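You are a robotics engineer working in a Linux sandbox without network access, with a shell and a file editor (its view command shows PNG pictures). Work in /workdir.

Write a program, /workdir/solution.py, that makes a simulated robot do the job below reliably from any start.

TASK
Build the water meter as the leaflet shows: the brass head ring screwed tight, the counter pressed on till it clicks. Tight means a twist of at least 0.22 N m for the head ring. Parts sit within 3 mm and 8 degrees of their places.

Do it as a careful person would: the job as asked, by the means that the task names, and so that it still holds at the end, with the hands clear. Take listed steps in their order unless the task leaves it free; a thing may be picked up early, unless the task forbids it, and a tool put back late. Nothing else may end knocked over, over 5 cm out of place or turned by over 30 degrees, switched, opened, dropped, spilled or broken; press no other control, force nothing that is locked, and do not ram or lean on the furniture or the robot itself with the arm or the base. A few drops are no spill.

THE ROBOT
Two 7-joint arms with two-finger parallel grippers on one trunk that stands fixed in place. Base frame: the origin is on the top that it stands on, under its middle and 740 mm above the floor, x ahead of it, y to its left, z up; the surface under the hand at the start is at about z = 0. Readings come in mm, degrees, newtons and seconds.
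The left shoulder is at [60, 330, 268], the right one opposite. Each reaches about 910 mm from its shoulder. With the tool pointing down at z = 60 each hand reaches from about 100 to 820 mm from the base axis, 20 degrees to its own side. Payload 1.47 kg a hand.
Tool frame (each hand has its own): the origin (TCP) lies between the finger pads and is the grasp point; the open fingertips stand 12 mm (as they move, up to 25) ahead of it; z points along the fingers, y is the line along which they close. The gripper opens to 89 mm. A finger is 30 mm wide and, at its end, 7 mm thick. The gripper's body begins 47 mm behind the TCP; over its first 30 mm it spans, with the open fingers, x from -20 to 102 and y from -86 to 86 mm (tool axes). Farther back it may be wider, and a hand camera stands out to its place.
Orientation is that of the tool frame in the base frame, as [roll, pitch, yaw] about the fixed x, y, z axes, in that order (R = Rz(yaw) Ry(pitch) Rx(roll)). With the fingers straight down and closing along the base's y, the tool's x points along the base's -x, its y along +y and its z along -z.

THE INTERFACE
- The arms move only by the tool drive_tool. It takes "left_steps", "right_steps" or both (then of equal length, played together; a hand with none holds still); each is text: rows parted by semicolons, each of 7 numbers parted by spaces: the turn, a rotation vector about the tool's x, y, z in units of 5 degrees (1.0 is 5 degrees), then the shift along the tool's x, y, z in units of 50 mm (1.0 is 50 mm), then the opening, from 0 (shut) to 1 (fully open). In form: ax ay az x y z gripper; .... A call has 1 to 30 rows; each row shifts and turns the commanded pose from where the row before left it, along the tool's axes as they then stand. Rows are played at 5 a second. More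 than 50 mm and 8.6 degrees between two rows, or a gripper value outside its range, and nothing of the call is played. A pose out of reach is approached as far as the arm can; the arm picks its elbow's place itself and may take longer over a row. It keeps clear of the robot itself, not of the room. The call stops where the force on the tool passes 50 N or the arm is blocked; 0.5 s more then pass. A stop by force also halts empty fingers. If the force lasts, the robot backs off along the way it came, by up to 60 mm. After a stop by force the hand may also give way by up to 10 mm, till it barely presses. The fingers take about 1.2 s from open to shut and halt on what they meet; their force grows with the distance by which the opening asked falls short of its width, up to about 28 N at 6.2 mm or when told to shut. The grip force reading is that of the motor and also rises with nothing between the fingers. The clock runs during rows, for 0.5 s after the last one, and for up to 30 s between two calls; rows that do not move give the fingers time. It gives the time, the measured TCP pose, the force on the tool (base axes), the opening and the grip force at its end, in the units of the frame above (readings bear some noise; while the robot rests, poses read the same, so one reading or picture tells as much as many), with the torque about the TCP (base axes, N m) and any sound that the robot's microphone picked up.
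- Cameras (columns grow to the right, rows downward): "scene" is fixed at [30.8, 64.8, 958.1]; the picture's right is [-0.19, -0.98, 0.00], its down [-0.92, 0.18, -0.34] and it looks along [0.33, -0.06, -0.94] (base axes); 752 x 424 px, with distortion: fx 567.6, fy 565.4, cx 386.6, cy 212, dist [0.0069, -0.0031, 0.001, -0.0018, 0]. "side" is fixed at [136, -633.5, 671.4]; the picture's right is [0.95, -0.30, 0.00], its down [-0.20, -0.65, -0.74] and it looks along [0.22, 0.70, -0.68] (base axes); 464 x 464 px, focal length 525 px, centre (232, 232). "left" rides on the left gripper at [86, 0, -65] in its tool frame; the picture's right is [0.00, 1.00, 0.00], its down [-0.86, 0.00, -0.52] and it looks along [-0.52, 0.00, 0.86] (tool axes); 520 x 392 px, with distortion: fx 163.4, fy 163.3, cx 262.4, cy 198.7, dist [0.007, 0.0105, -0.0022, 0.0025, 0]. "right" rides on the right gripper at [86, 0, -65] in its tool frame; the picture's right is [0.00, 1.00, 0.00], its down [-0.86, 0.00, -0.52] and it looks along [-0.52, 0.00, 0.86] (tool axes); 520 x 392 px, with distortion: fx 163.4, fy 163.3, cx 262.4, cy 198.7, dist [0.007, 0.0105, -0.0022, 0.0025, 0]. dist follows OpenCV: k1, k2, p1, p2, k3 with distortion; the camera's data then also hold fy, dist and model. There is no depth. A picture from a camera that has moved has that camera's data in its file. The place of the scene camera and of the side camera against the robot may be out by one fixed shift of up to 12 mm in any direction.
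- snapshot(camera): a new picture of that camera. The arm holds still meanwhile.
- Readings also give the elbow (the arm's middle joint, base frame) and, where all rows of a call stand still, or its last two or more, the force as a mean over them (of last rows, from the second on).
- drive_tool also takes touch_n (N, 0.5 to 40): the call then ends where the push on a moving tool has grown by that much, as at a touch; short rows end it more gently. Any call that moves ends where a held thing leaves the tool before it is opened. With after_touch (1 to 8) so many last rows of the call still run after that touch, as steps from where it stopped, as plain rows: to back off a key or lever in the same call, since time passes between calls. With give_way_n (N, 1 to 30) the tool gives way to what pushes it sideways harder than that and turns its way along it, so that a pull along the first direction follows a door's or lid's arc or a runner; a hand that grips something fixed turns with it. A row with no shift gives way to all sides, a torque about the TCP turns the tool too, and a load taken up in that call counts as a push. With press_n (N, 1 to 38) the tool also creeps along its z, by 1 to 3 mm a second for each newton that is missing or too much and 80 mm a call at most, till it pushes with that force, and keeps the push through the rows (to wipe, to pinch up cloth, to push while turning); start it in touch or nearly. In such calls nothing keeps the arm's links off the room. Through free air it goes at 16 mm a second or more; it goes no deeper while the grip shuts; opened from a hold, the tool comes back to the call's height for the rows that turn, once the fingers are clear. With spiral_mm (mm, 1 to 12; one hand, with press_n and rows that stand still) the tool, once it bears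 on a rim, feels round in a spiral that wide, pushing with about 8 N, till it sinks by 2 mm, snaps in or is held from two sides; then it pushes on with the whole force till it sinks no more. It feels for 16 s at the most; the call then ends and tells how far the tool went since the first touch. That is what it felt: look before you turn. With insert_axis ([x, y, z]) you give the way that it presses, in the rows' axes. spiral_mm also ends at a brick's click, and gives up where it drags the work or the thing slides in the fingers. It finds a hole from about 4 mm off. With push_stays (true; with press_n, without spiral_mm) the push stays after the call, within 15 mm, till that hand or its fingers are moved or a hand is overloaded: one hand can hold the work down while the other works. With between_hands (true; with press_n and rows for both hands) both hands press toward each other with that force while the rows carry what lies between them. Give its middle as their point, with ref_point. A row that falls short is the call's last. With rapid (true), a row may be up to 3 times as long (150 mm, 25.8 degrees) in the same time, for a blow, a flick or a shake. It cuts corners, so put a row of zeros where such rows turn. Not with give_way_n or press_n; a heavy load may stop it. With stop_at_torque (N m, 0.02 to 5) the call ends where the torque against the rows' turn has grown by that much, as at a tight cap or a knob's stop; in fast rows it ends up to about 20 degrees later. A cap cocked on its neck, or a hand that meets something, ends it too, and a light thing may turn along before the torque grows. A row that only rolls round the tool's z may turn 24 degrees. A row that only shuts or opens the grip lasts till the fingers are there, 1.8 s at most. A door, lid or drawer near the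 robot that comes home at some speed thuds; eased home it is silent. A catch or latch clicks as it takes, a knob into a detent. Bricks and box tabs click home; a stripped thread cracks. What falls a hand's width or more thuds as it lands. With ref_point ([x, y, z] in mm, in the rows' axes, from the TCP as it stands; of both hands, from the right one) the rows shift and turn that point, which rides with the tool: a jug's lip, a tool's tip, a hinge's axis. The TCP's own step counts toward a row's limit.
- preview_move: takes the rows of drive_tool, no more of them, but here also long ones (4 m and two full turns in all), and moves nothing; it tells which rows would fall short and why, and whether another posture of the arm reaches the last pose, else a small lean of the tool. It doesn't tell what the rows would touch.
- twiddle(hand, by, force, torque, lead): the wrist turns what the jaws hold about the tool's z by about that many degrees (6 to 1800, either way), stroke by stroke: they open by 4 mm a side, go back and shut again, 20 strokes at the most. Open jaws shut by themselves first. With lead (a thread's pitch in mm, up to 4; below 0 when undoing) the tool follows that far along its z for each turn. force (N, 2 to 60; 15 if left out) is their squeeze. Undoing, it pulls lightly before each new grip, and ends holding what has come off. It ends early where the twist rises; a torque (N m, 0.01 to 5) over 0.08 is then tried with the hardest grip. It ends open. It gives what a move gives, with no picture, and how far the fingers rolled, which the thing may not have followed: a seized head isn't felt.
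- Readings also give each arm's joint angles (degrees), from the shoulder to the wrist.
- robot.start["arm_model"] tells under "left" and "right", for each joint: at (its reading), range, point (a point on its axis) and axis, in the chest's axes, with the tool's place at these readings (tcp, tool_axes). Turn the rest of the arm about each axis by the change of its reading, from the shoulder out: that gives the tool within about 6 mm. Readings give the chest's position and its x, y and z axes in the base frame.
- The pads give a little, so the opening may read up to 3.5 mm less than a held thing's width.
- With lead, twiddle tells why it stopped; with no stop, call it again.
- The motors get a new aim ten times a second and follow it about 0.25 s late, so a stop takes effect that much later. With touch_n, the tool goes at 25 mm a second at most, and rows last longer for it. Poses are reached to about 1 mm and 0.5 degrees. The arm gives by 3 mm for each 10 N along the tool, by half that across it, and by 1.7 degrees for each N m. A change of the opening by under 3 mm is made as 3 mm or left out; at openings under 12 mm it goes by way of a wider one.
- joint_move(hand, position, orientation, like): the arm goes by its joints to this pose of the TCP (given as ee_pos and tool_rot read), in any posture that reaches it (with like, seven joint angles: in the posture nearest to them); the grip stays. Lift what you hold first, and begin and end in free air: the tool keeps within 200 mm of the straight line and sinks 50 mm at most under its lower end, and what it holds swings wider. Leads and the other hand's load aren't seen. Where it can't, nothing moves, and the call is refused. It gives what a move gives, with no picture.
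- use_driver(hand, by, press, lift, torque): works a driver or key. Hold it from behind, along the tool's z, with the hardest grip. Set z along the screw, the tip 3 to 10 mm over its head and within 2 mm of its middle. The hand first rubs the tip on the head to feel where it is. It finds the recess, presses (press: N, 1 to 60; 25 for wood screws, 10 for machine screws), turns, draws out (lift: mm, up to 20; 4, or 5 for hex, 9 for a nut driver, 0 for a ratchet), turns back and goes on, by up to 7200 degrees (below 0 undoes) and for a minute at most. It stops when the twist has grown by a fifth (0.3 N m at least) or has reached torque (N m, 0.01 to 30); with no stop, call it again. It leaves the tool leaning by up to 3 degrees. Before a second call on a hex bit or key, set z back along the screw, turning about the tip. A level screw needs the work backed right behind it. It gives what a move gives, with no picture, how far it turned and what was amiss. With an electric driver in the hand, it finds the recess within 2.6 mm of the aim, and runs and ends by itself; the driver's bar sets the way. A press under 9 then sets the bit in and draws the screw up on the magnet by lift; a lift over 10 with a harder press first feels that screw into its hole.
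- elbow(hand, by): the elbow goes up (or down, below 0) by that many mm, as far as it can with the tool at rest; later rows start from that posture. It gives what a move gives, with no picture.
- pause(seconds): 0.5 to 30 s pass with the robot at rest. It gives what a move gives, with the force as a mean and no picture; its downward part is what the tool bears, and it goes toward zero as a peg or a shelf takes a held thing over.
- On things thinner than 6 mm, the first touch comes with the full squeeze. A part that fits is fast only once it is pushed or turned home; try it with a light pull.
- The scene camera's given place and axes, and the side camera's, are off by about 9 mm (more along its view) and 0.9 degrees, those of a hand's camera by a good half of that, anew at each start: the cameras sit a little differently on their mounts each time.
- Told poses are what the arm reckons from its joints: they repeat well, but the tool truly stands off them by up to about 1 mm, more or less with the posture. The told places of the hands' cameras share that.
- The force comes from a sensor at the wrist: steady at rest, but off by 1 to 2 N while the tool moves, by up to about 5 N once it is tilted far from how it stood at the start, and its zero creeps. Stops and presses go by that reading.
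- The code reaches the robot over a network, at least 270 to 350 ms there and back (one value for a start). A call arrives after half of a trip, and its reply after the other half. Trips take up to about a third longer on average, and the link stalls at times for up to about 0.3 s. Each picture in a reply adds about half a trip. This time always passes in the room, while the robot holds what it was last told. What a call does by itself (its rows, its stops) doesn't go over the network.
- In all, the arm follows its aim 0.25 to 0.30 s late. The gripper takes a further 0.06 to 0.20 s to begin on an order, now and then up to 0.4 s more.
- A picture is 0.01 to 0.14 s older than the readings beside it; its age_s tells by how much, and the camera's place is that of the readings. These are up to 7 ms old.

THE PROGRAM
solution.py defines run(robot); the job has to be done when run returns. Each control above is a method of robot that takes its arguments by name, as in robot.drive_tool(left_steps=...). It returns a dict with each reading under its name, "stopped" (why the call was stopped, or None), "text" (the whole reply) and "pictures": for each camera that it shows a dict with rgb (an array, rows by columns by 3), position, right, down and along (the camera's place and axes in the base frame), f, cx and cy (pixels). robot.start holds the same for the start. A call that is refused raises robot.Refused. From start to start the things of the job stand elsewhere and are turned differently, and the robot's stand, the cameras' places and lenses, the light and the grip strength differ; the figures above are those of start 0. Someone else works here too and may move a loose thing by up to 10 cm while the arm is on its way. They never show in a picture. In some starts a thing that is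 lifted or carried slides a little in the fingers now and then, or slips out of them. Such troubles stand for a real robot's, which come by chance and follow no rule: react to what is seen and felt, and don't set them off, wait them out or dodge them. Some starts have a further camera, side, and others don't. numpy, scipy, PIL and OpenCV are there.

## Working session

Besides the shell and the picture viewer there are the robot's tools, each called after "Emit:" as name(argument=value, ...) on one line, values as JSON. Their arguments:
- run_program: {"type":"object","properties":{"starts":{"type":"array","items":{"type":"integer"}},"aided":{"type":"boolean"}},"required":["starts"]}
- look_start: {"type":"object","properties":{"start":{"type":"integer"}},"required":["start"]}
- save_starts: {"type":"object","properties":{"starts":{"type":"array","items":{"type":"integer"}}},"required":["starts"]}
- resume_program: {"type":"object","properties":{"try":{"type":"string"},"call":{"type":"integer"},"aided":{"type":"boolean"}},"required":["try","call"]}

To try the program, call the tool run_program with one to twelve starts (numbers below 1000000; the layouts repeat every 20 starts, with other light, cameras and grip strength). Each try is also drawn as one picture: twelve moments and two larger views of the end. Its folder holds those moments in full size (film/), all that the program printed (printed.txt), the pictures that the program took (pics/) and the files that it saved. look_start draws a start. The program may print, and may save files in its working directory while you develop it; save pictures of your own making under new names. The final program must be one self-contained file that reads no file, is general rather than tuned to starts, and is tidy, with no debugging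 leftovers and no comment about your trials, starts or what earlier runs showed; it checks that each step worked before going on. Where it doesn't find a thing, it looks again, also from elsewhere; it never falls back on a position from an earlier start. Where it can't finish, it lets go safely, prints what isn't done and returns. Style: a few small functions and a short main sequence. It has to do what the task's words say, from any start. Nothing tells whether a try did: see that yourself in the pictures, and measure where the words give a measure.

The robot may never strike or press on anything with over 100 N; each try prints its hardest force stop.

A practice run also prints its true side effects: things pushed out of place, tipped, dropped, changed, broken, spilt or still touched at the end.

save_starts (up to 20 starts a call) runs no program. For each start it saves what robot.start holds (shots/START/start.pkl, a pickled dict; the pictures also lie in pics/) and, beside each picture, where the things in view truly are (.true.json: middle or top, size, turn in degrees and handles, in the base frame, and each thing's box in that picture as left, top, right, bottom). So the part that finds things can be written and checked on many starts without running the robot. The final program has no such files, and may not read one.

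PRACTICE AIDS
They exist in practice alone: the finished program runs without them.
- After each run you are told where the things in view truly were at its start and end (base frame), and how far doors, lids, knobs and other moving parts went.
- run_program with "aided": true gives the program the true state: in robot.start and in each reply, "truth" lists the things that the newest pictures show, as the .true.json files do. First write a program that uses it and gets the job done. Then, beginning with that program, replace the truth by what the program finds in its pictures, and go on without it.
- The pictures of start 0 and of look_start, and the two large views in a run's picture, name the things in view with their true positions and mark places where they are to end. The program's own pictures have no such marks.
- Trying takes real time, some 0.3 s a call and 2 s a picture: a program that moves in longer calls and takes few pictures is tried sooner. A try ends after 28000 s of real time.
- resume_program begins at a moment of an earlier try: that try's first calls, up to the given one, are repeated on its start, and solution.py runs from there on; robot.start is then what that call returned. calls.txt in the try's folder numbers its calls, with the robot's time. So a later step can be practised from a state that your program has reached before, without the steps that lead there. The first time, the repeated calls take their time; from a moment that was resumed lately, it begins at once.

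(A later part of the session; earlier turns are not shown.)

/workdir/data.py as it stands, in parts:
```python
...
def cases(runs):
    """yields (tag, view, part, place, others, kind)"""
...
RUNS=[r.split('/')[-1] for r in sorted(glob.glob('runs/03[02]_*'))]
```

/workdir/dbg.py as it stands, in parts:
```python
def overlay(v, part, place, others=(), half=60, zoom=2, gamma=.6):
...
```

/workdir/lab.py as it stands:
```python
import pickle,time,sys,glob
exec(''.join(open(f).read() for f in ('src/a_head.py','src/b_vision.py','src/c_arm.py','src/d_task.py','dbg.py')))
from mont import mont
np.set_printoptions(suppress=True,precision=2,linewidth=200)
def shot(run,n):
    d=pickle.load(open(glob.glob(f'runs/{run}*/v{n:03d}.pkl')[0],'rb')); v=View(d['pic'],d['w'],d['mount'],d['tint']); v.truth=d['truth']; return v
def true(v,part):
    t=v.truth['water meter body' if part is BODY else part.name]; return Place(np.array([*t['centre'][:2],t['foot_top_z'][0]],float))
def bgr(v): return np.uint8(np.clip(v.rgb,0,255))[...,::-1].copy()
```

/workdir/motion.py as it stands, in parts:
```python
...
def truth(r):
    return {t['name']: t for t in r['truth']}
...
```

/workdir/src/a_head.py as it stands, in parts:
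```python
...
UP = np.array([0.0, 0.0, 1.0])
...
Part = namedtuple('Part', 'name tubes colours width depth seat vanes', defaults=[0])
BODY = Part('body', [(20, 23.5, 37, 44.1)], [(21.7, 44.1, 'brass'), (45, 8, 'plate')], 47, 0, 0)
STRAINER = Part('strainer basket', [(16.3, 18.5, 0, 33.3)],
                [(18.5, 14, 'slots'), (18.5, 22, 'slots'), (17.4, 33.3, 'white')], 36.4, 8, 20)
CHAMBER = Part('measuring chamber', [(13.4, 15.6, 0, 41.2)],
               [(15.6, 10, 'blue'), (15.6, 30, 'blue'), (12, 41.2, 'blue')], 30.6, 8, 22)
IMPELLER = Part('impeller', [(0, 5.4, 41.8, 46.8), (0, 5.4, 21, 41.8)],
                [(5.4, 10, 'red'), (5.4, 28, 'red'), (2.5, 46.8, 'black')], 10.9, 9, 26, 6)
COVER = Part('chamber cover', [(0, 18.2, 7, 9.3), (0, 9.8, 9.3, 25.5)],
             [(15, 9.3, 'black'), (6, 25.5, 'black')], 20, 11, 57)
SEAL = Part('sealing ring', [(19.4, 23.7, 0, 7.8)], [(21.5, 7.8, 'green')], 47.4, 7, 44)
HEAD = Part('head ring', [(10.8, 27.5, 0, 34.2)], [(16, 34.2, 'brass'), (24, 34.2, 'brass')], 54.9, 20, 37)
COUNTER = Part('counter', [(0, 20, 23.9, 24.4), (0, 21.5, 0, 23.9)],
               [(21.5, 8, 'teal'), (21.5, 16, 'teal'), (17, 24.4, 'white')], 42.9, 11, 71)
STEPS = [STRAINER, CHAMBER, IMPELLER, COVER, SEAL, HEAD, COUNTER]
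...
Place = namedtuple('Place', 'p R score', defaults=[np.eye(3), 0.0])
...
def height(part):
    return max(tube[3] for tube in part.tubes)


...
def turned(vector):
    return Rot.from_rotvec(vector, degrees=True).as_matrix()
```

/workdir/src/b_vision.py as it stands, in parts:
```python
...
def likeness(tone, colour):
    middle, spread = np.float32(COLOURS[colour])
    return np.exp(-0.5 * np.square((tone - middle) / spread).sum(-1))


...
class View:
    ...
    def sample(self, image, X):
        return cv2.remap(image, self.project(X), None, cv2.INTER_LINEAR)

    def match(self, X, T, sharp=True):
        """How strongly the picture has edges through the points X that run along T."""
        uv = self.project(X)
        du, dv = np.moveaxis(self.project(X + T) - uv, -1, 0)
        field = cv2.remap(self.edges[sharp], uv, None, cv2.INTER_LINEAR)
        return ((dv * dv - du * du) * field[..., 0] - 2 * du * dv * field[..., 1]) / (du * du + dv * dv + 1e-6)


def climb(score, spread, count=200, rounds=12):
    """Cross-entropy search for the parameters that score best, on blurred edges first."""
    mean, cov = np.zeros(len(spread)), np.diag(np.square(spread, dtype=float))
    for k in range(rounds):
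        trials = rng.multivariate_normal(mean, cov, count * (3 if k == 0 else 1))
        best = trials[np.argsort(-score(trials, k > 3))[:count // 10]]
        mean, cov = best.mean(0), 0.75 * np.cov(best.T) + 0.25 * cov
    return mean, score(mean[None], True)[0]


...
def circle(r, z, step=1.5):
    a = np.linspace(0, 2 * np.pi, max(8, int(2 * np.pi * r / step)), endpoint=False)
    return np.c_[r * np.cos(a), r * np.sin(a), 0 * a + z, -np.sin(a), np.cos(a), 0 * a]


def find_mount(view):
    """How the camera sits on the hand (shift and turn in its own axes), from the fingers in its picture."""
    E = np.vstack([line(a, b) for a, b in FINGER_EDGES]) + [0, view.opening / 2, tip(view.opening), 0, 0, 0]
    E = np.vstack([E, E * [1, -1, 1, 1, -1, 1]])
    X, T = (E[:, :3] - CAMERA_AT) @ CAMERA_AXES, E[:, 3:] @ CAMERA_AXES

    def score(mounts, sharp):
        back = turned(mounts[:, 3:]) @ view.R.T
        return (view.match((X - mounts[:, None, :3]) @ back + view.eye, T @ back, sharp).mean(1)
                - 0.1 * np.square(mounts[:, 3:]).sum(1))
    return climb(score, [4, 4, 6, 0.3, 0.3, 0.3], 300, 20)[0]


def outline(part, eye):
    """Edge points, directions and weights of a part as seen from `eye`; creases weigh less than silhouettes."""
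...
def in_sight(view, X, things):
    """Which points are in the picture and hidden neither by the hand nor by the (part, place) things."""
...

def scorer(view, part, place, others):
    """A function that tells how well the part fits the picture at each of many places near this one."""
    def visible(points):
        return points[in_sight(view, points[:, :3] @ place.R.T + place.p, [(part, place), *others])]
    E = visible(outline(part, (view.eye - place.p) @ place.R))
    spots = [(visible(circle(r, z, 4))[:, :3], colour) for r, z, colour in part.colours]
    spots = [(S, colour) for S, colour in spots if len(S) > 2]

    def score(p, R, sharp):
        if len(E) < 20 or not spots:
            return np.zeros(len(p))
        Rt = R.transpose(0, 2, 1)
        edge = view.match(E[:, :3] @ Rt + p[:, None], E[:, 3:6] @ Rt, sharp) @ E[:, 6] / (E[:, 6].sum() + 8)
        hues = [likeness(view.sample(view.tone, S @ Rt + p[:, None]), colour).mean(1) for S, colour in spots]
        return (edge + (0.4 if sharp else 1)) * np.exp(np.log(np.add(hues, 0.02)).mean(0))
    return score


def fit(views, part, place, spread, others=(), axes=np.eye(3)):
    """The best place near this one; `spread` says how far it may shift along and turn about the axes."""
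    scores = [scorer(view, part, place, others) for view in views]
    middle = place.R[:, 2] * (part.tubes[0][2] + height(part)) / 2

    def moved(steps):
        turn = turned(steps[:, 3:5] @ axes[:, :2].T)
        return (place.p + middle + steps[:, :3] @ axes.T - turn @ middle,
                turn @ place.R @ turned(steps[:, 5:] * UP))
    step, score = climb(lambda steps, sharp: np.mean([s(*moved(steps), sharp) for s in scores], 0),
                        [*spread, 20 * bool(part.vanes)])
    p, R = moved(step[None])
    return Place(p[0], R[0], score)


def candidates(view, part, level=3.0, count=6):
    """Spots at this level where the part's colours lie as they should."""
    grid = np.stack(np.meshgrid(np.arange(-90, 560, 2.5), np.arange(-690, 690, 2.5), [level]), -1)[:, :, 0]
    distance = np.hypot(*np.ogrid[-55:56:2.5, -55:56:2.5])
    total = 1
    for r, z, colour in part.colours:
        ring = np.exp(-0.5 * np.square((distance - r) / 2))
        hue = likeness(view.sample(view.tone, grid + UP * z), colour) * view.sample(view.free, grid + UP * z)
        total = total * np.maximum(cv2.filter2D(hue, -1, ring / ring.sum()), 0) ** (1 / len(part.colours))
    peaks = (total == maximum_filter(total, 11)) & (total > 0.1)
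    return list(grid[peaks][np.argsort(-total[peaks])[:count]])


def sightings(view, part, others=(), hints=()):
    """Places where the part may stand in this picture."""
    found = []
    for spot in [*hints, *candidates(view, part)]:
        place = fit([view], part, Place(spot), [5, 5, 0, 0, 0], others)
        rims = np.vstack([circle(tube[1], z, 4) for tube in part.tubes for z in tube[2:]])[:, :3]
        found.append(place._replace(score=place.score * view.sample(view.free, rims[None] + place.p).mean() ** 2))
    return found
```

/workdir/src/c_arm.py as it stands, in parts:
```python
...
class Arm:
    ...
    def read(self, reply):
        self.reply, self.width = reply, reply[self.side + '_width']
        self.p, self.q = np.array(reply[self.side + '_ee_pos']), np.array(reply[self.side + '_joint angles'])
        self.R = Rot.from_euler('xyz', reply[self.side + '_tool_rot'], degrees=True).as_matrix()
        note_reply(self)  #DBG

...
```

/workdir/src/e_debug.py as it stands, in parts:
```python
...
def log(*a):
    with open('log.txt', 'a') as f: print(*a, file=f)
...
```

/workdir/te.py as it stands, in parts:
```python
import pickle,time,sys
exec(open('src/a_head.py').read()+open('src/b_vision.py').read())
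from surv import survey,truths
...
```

```bash
cd /workdir && free -m | head -2 && cat > tl.py <<'EOF'
exec(open('data.py').read())
import collections
dr=np.arange(-2,2.01,.2); dz=np.arange(-2.4,2.41,.2)
MM=collections.defaultdict(lambda:np.zeros((2,len(dr),len(dz)))); NN=collections.defaultdict(lambda:np.zeros(2))
for v,p,P,others,kind in cases(RUNS):
    if not (kind in('table','between') or (p is BODY and not any(q is STRAINER and Q.p[2]<25 for q,Q in others))): continue
    for inner,outer,low,high in p.tubes:
        for r,z in ((outer,high),(outer,low),(inner,high)):
            if not r: continue
            E=circle(r,z); E=E[in_sight(v,E[:,:3]+P.p,[(p,P),*others])]
            if not len(E): continue
            rad=E[:,:3]*[1,1,0]/r
            X=(E[:,:3]+P.p+dr[:,None,None,None]*rad+dz[None,:,None,None]*UP).reshape(-1,len(E),3)
            m=v.match(X,E[:,3:]).reshape(len(dr),len(dz),-1)
            near=(rad@(v.eye-P.p))>0
            k=p.name,r,z; MM[k][0]+=m[...,near].sum(-1); MM[k][1]+=m[...,~near].sum(-1); NN[k]+=near.sum(),(~near).sum()
for k in sorted(MM):
    M,N=MM[k],NN[k]; _,r,z=k
    T=M.sum(0)/max(N.sum(),1); i,j=np.unravel_index(T.argmax(),T.shape)
    print(f'{k} -> ({r+dr[i]:.1f},{z+dz[j]:.1f}) {T[10,12]:.2f}->{T.max():.2f} n {N}', 'near dr %.1f %.2f far dr %.1f %.2f'%(dr[M[0,:,12].argmax()],M[0,:,12].max()/max(N[0],1),dr[M[1,:,12].argmax()],M[1,:,12].max()/max(N[1],1)))
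EOF
time python tl.py
```

```text
               total        used        free      shared  buff/cache   available
Mem:            3984         215        3871          13          44        3769
('body', 20, 44.1) -> (19.6,42.1) 1.11->1.35 n [371. 283.] near dr -0.6 1.49 far dr -1.4 1.03
('body', 23.5, 37) -> (22.3,39.4) 1.00->1.23 n [367.   0.] near dr 0.4 1.10 far dr -2.0 0.00
('body', 23.5, 44.1) -> (22.9,45.7) 1.08->1.32 n [441. 299.] near dr -1.0 1.35 far dr -0.0 1.25
('chamber cover', 9.8, 9.3) -> (10.2,11.7) 0.61->0.75 n [304.  22.] near dr -0.4 0.68 far dr 0.6 0.73
('chamber cover', 9.8, 25.5) -> (9.8,26.3) 1.36->1.70 n [298. 294.] near dr -1.4 0.76 far dr 0.6 2.63
('chamber cover', 18.2, 7) -> (18.0,8.4) 1.64->2.04 n [558.  35.] near dr -0.6 1.86 far dr 0.2 3.20
('chamber cover', 18.2, 9.3) -> (18.2,10.1) 2.42->2.53 n [551. 390.] near dr -0.0 1.91 far dr 0.4 3.37
('counter', 20, 23.9) -> (19.8,24.5) 2.73->2.82 n [206. 209.] near dr -0.4 3.16 far dr 0.2 3.01
('counter', 20, 24.4) -> (19.8,24.4) 2.76->2.82 n [206. 209.] near dr -0.4 3.15 far dr 0.2 3.04
('counter', 21.5, 0) -> (21.9,1.0) 1.69->1.71 n [79.  0.] near dr -0.0 1.69 far dr -2.0 0.00
('counter', 21.5, 23.9) -> (19.9,24.5) 0.47->2.80 n [225. 225.] near dr -1.8 3.23 far dr -1.2 3.02
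('head ring', 10.8, 34.2) -> (10.8,34.0) 2.30->2.30 n [179. 165.] near dr -0.0 2.43 far dr -0.0 2.16
('head ring', 27.5, 0) -> (27.9,0.6) 1.63->1.69 n [414.   0.] near dr 0.2 1.67 far dr -2.0 0.00
('head ring', 27.5, 34.2) -> (26.7,34.6) 1.29->1.58 n [455. 418.] near dr -1.2 1.20 far dr -0.4 2.04
('impeller', 5.4, 21) -> (5.6,23.4) -0.09->0.07 n [242.  44.] near dr -2.0 0.01 far dr -1.2 0.14
('impeller', 5.4, 41.8) -> (5.4,42.4) 1.88->1.95 n [484.  90.] near dr -0.2 1.60 far dr 0.2 3.45
('impeller', 5.4, 46.8) -> (5.4,46.8) 2.56->2.56 n [242. 242.] near dr 0.2 1.35 far dr -0.0 3.82
('measuring chamber', 13.4, 41.2) -> (14.0,43.2) 2.09->2.62 n [1540. 1540.] near dr -0.2 2.76 far dr 2.0 2.46
('measuring chamber', 15.6, 0) -> (15.2,1.6) 0.87->1.27 n [1776.    4.] near dr -0.8 1.24 far dr -1.0 1.17
('measuring chamber', 15.6, 41.2) -> (14.0,43.2) 1.67->2.62 n [1796. 1779.] near dr -2.0 2.49 far dr -0.2 2.46
('sealing ring', 19.4, 7.8) -> (17.6,5.4) 0.86->1.48 n [442. 444.] near dr -1.0 1.44 far dr 0.8 1.03
('sealing ring', 23.7, 0) -> (23.3,2.4) 1.16->2.26 n [513.   0.] near dr -1.2 1.93 far dr -2.0 0.00
('sealing ring', 23.7, 7.8) -> (24.3,5.4) 1.33->1.57 n [546. 532.] near dr 1.4 1.29 far dr 0.2 1.78
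('strainer basket', 16.3, 33.3) -> (16.1,33.1) 2.57->2.62 n [680. 649.] near dr -0.0 2.33 far dr -0.2 2.93
('strainer basket', 18.5, 0) -> (18.7,2.0) 0.96->1.29 n [750.   1.] near dr -0.4 1.08 far dr 0.8 1.09
('strainer basket', 18.5, 33.3) -> (16.5,33.1) 1.36->2.34 n [778. 731.] near dr -2.0 2.13 far dr -2.0 2.52
real	0m20.817s
user	0m21.720s
sys	0m0.786s
```

```bash
cd /workdir && cat > tmp/ed.py <<'EOF'
s=open('src/a_head.py').read()
s=s.replace("[(20, 23.5, 37, 44.1)], [(21.7, 44.1, 'brass')","[(19.5, 23.3, 38, 44.3)], [(21.5, 44.3, 'brass')")
s=s.replace("[(16.3, 18.5, 0, 33.3)]","[(16.2, 18.4, 1.5, 33.3)]")
s=s.replace("""[(13.4, 15.6, 0, 41.2)],
               [(15.6, 10, 'blue'), (15.6, 30, 'blue'), (12, 41.2, 'blue')]""","""[(13.7, 15.3, 1.2, 41.8)],
               [(15.3, 20, 'blue'), (7, 41.8, 'blue'), (12, 41.8, 'blue')]""")
s=s.replace("[(0, 5.4, 41.8, 46.8), (0, 5.4, 21, 41.8)]","[(0, 5.4, 42.2, 46.8), (0, 5.4, 21, 42.2)]")
s=s.replace("""[(0, 18.2, 7, 9.3), (0, 9.8, 9.3, 25.5)],
             [(15, 9.3, 'black'), (6, 25.5, 'black')]""","""[(0, 18.1, 8, 10), (0, 9.9, 10, 26.2)],
             [(15, 10, 'black'), (6, 26.2, 'black')]""")
s=s.replace("[(19.4, 23.7, 0, 7.8)], [(21.5, 7.8, 'green')]","[(18.7, 23.7, 2.3, 5.6)], [(21.2, 6, 'green')]")
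s=s.replace("[(10.8, 27.5, 0, 34.2)]","[(10.8, 27.4, 0, 34.2)]")
s=s.replace("[(0, 20, 23.9, 24.4), (0, 21.5, 0, 23.9)]","[(0, 19.9, 23.9, 24.4), (0, 21.5, 0, 23.9)]")
open('src/a_head.py','w').write(s)
s=open('src/b_vision.py').read()
i=s.index('def scorer'); j=s.index('def candidates')
s=s[:i]+'''def scorer(view, part, place, others):
    """A function that tells how well the part's edges and colours fit the picture at many places near this one."""
    def visible(points):
        return points[in_sight(view, points[:, :3] @ place.R.T + place.p, [(part, place), *others])]
    E = visible(outline(part, (view.eye - place.p) @ place.R))
    spots = [(visible(circle(r, z, 4))[:, :3], colour) for r, z, colour in part.colours]
    spots = [(S, colour) for S, colour in spots if len(S) > 2]

    def score(p, R, sharp, colour_weight):
        if len(E) < 20 or not spots:
            return np.zeros(len(p))
        Rt = R.transpose(0, 2, 1)
        edge = view.match(E[:, :3] @ Rt + p[:, None], E[:, 3:6] @ Rt, sharp) @ E[:, 6] / (E[:, 6].sum() + 8)
        hues = [likeness(view.sample(view.tone, S @ Rt + p[:, None]), colour).mean(1) for S, colour in spots]
        return (edge + (0.4 if sharp else 1)) * np.exp(colour_weight * np.log(np.add(hues, 0.02)).mean(0))
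    return score


def fit(views, part, place, spread, others=(), axes=np.eye(3), colour_weight=0.3):
    """The best place near this one; `spread` says how far it may shift along and turn about the axes.
    Colour leads the way and counts in the score, but the edges alone settle the place."""
    scores = [scorer(view, part, place, others) for view in views]
    middle = place.R[:, 2] * (part.tubes[0][2] + height(part)) / 2

    def moved(steps):
        turn = turned(steps[:, 3:5] @ axes[:, :2].T)
        return (place.p + middle + steps[:, :3] @ axes.T - turn @ middle,
                turn @ place.R @ turned(steps[:, 5:] * UP))

    def score(steps, sharp, weight):
        return np.mean([s(*moved(steps), sharp, weight) for s in scores], 0)
    step = climb(lambda steps, sharp: score(steps, sharp, colour_weight - 0.3 * sharp), [*spread, 20 * bool(part.vanes)])
    p, R = moved(step[None])
    return Place(p[0], R[0], score(step[None], True, colour_weight)[0])


'''+s[j:]
s=s.replace("    return mean, score(mean[None], True)[0]\n","    return mean\n").replace("300, 20)[0]","300, 20)")
s=s.replace("[5, 5, 0, 0, 0], others)","[5, 5, 0, 0, 0], others, colour_weight=1)")
open('src/b_vision.py','w').write(s)
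EOF
python tmp/ed.py; cat te.py; cat > tm.py <<'EOF'
# pick triples: aside, above, between
exec(open('data.py').read())
import re
for run in RUNS:
    for l in open(f'runs/{run}/log.txt'):
        m=re.match(r'v(\d+) level\s+(\S+ ?\S*)',l)
        if not m: continue
        n=int(m[1]); part=[p for p in STEPS if p.name[:9].strip()==l[13:22].strip()][0]
        try: vs=[shot(run,n+i) for i in (-1,0,1)]; P=true(vs[1],part)
        except Exception: continue
        if np.hypot(*(P.p-vs[2].tcp)[:2])>12 or vs[2].tcp[2]>90: continue
        st=Place(P.p+[1.5,-1.5,2.5]); out=[]
        for sel in ([0,1],[1,2],[0,1,2],[1],[2]):
            f=fit([vs[i] for i in sel],part,st,[3,3,4,0,0]); e=(f.p-P.p)@vs[1].tool; out.append(f'{e[0]:4.1f} {e[1]:4.1f} {-e[2]:4.1f} q{f.score:.1f}')
            if sel==[0,1]: t=fit(vs[:2],part,f,[1.5,1.5,1.5,6,6]); tt=f'tilt {np.degrees(np.arccos(t.R[2,2])):.1f} x{t.score/f.score:.2f}'
        print(run[:3],n,part.name[:9],' | '.join(out),tt)
EOF
python tm.py | sort -k3,3
```

```text
import pickle,time,sys
exec(open('src/a_head.py').read()+open('src/b_vision.py').read())
from surv import survey,truths
np.set_printoptions(suppress=True,precision=2,linewidth=200)
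NAME=lambda p:'water meter body' if p is BODY else p.name
for s in map(int,sys.argv[1:]):
    T=truths(s); D=survey(s); V=[]; t0=time.time()
    for sd in ('left','right'):
        G=[d for d in D if d['side']==sd]
        m=find_mount(View(G[0]['pic'],G[0]['w'])); tint=grey_point([d['pic'] for d in G])
        V+=[View(d['pic'],d['w'],m,tint) for d in G]
    txt=''
    for part in [BODY]+STEPS:
        F=[f for v in V for f in sightings(v,part)]
        e=np.array([np.hypot(*(f.p-T[NAME(part)])[:2]) for f in F]); q=np.array([f.score for f in F])
        bad=np.argmax(q*(e>20)); good=(q*(e<20)).max(); txt+=f'{part.name[:3]} {good:.1f}/{(q*(e>20)).max():.1f}{F[bad].p[:2].round().astype(int) if q[bad]>.7*good and e[bad]>20 else ""} '
    print(s,txt,round(time.time()-t0))
032 24 chamber c  0.0 -0.5  0.1 q1.7 |  0.3 -0.7 -0.1 q1.7 |  0.1 -0.6 -0.1 q1.7 |  0.3 -0.6 -0.0 q1.9 | -0.3 -0.8 -0.6 q1.7 tilt 5.9 x0.94
032 24 chamber c -0.4 -0.3 -0.1 q1.9 |  0.1 -0.3  0.4 q1.8 | -0.4 -0.4 -0.0 q1.9 |  0.5 -0.2  0.9 q1.9 | -0.7 -0.4 -0.3 q1.8 tilt 1.2 x1.02
032 28 chamber c -0.3 -0.1 -0.6 q2.5 | -0.1 -0.1 -0.4 q2.0 | -0.3 -0.1 -0.5 q2.2 | -0.4 -0.0 -0.9 q2.4 | -0.6 -0.2 -0.8 q1.5 tilt 1.6 x1.01
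032 33 chamber c -0.2  0.3  0.3 q2.5 | -0.2  0.2  0.2 q2.2 | -0.2  0.2  0.2 q2.1 | -0.3  0.3  0.1 q3.0 |  0.0 -0.1  0.5 q1.5 tilt 1.7 x1.02
032 43 head ring  0.9 -0.4 -0.4 q2.6 |  0.9 -0.2  0.2 q2.6 |  1.1 -0.3  0.3 q2.6 |  0.8 -0.2 -0.7 q2.9 |  0.6 -0.2  0.1 q2.7 tilt 0.6 x1.00
032 47 head ring -0.1  0.6 -0.5 q2.2 |  0.3  0.5  0.3 q2.1 |  0.1  0.6  0.2 q2.2 |  0.1  0.7 -0.7 q2.2 |  0.0  0.4  0.3 q2.3 tilt 0.5 x1.01
032 50 head ring  0.0 -0.2 -1.1 q2.3 |  0.1 -0.5 -0.1 q1.8 |  0.4 -0.7 -0.2 q1.9 |  0.2 -0.5 -0.5 q2.1 | -0.8 -0.3 -0.3 q2.0 tilt 0.3 x1.01
032 17 impeller  0.0 -0.1  0.0 q1.8 |  0.3 -0.1  0.4 q1.9 |  0.1 -0.1  0.1 q1.8 | -0.1 -0.1 -0.3 q1.9 |  0.7 -0.1  0.7 q1.9 tilt 3.5 x1.06
032 17 impeller  0.4  0.4  0.7 q1.5 |  0.5  0.3  0.2 q1.5 |  0.2  0.2  0.1 q1.5 | -2.9  0.5 -4.9 q1.6 |  1.7  0.1  1.3 q1.6 tilt 1.1 x1.04
032 21 impeller -0.1  0.4  0.4 q1.8 | -0.6  0.4 -0.3 q1.8 | -0.2  0.4  0.2 q1.8 | -1.6  0.3 -2.1 q2.0 | -0.4  0.5 -0.2 q1.7 tilt 3.5 x1.08
032 10 measuring  0.3 -0.4  0.9 q1.7 |  0.3 -0.4  0.6 q1.7 |  0.3 -0.4  0.6 q1.7 | -0.0 -0.4  0.2 q1.6 |  0.7 -0.4  0.9 q1.9 tilt 0.2 x1.00
032 10 measuring  0.4 -0.0  0.9 q1.7 |  0.5  0.1  0.9 q1.9 |  0.4  0.0  0.8 q1.8 |  0.4  0.1  0.7 q1.9 |  0.4  0.1  0.8 q1.9 tilt 0.5 x1.01
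032 10 measuring -0.3 -0.7  0.7 q1.8 | -0.3 -0.6  0.4 q2.1 | -0.4 -0.6  0.4 q1.9 | -0.2 -0.9  0.7 q2.1 | -0.3 -0.5  0.4 q2.1 tilt 0.7 x1.01
032 14 measuring  0.2 -0.0  0.6 q1.7 |  0.3 -0.0  0.5 q2.0 |  0.2 -0.0  0.4 q1.8 |  0.3  0.1  0.5 q2.0 |  0.5  0.0  0.7 q1.9 tilt 0.4 x1.00
032 36 sealing r  0.2  0.5  2.7 q2.1 |  0.0  0.2  2.8 q1.9 |  0.4  0.3  3.0 q2.0 | -0.3  0.4  1.9 q2.1 |  0.2  0.0  3.0 q1.8 tilt 1.1 x1.00
032 40 sealing r -0.3 -0.4  2.3 q1.9 | -0.1 -0.4  2.8 q1.5 | -0.1 -0.4  2.8 q1.7 | -0.4 -0.4  2.4 q1.9 | -5.6 -0.5 -0.0 q1.2 tilt 3.1 x1.06
030 3 strainer   0.3  0.2  0.5 q1.8 |  0.9  0.0  1.2 q1.8 |  0.6  0.1  0.9 q1.8 | -1.9 -0.3 -5.9 q1.6 |  0.9  0.0  1.2 q1.8 tilt 0.3 x1.01
030 3 strainer  -0.1  0.1  0.1 q1.8 |  0.3  0.3  0.9 q1.7 |  0.2  0.3  0.7 q1.8 | -3.3 -0.7 -7.4 q1.8 |  0.8  0.3  1.2 q1.8 tilt 1.0 x1.01
032 3 strainer   0.1  0.2  0.6 q1.9 |  0.2  0.4  1.0 q1.7 |  0.3  0.4  1.1 q1.8 |  0.1  0.1  1.0 q1.8 |  0.2  0.5  0.9 q1.6 tilt 0.7 x1.01
032 3 strainer   0.6  0.3  0.9 q1.9 |  1.1  0.0  1.3 q1.8 |  0.7  0.2  1.0 q1.7 | -2.2 -0.6 -5.9 q1.6 |  1.1 -0.1  1.2 q1.8 tilt 0.5 x1.01
032 3 strainer  -2.3 -0.8 -5.6 q1.6 |  0.3  0.0  1.0 q1.8 |  0.0  0.1  0.6 q1.8 | -3.1 -0.6 -7.1 q1.8 |  0.6  0.0  1.3 q1.9 tilt 2.3 x1.06
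```

```bash
cd /workdir && cat > tn.py <<'EOF'
exec(open('data.py').read())
from scipy.optimize import minimize
cs=[(v,P) for v,p,P,o,k in cases([r for r in RUNS if r[:3]=='032']) if p is SEAL and k in('table','between')]
print(len(cs),[P.p for v,P in cs][::3], cs[0][0].truth['sealing ring'])
for r0 in (19,23.7):
    dr=np.arange(-2,2.01,.25); dz=np.arange(0,9.1,.5); M=np.zeros((len(dr),len(dz))); n=0
    for v,P in cs:
        E=circle(r0,0); E=E[in_sight(v,E[:,:3]+P.p+UP*5,[])]; rad=E[:,:3]*[1,1,0]/r0
        X=(E[:,:3]+P.p+dr[:,None,None,None]*rad+dz[None,:,None,None]*UP).reshape(-1,len(E),3)
        M+=v.match(X,E[:,3:]).reshape(len(dr),len(dz),-1).sum(-1); n+=len(E)
    i,j=np.unravel_index(M.argmax(),M.shape); print(r0+dr[i],dz[j],M.max()/n)
ims=[cv2.resize(overlay(v,SEAL,P,half=int(32*330/np.linalg.norm(v.eye-P.p)),zoom=2),(400,400)) for v,P in cs[1:4]]
cv2.imwrite('tmp/a.png',np.hstack(ims))
EOF
python tn.py
```

```text
11 [array([ 240., -321.,    5.]), array([ 240., -321.,    5.]), array([ 271., -258.,    5.]), array([  56., -421.,    0.])] {'name': 'sealing ring', 'centre': [240.0, -321.0, 9.0], 'size': [47.0, 47.0, 8.0], 'yaw': -76.0, 'tilt': 0, 'foot_top_z': [5.0, 13.0]}
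17.75 5.0 1.4782984089384967
23.95 4.0 1.6153908093476272
```

View /workdir/tmp/a.png

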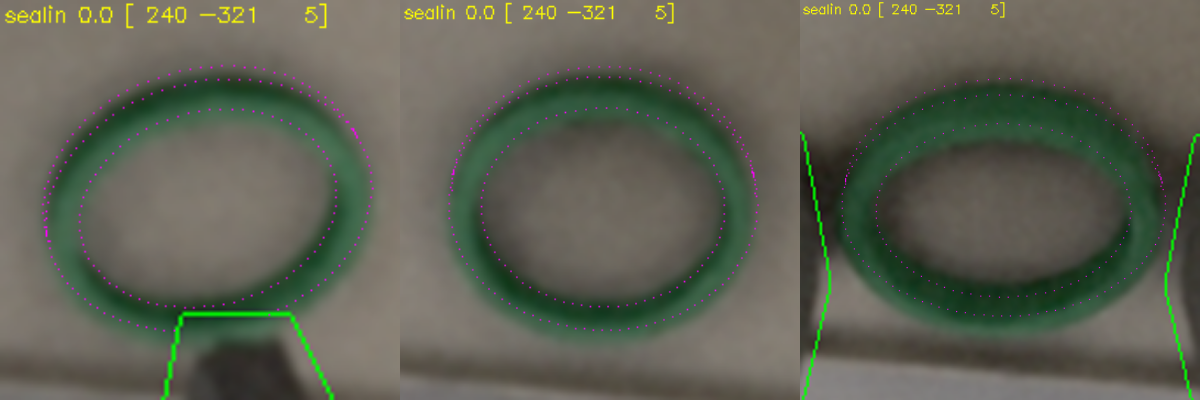

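```bash
cd /workdir && cat > tn.py <<'EOF'
exec(open('data.py').read())
import itertools
cs=[(v,P) for v,p,P,o,k in cases([r for r in RUNS if r[:3]=='032']) if p is SEAL and k in('table','between')]
def mk(a,b,lo,hi): return SEAL._replace(tubes=[(a,b,lo-.1,lo),(a,b,lo,hi)])
def ev(x):
    p=mk(*x); return np.mean([scorer(v,p,P,[])(P.p[None],np.eye(3)[None],True,0)[0] for v,P in cs])
x=np.array([19.6,23.2,1,7.2])
for it in range(3):
    for i in range(4):
        c=[x+np.eye(4)[i]*d for d in (-.6,-.3,0,.3,.6)]; s=[ev(y) for y in c]; x=c[np.argmax(s)]
    print(x,max(s))
p=mk(*x)
for i in (0,1,2,4,5,6):
    f=fit([cs[i][0],cs[i+1][0]],p,Place(cs[i][1].p+[1,1,-2]),[3,3,4,0,0]); print((f.p-cs[i][1].p).round(1),round(f.score,2))
EOF
python tn.py
```

```text
[20.2 22.9  1.6  7.2] 1.7929743863447465
[20.2 23.2  2.2  7.2] 1.8479085267692978
[20.2 23.2  2.2  7.2] 1.8479085267692978
[-0.2  0.8  1.4] 2.13
[-0.1  0.5  1.5] 1.91
[0.1 0.4 2. ] 1.43
[1.2 0.4 3.2] 1.96
[ 0.6 -0.3  2. ] 1.97
[ 0.6 -0.2  2. ] 1.64
```

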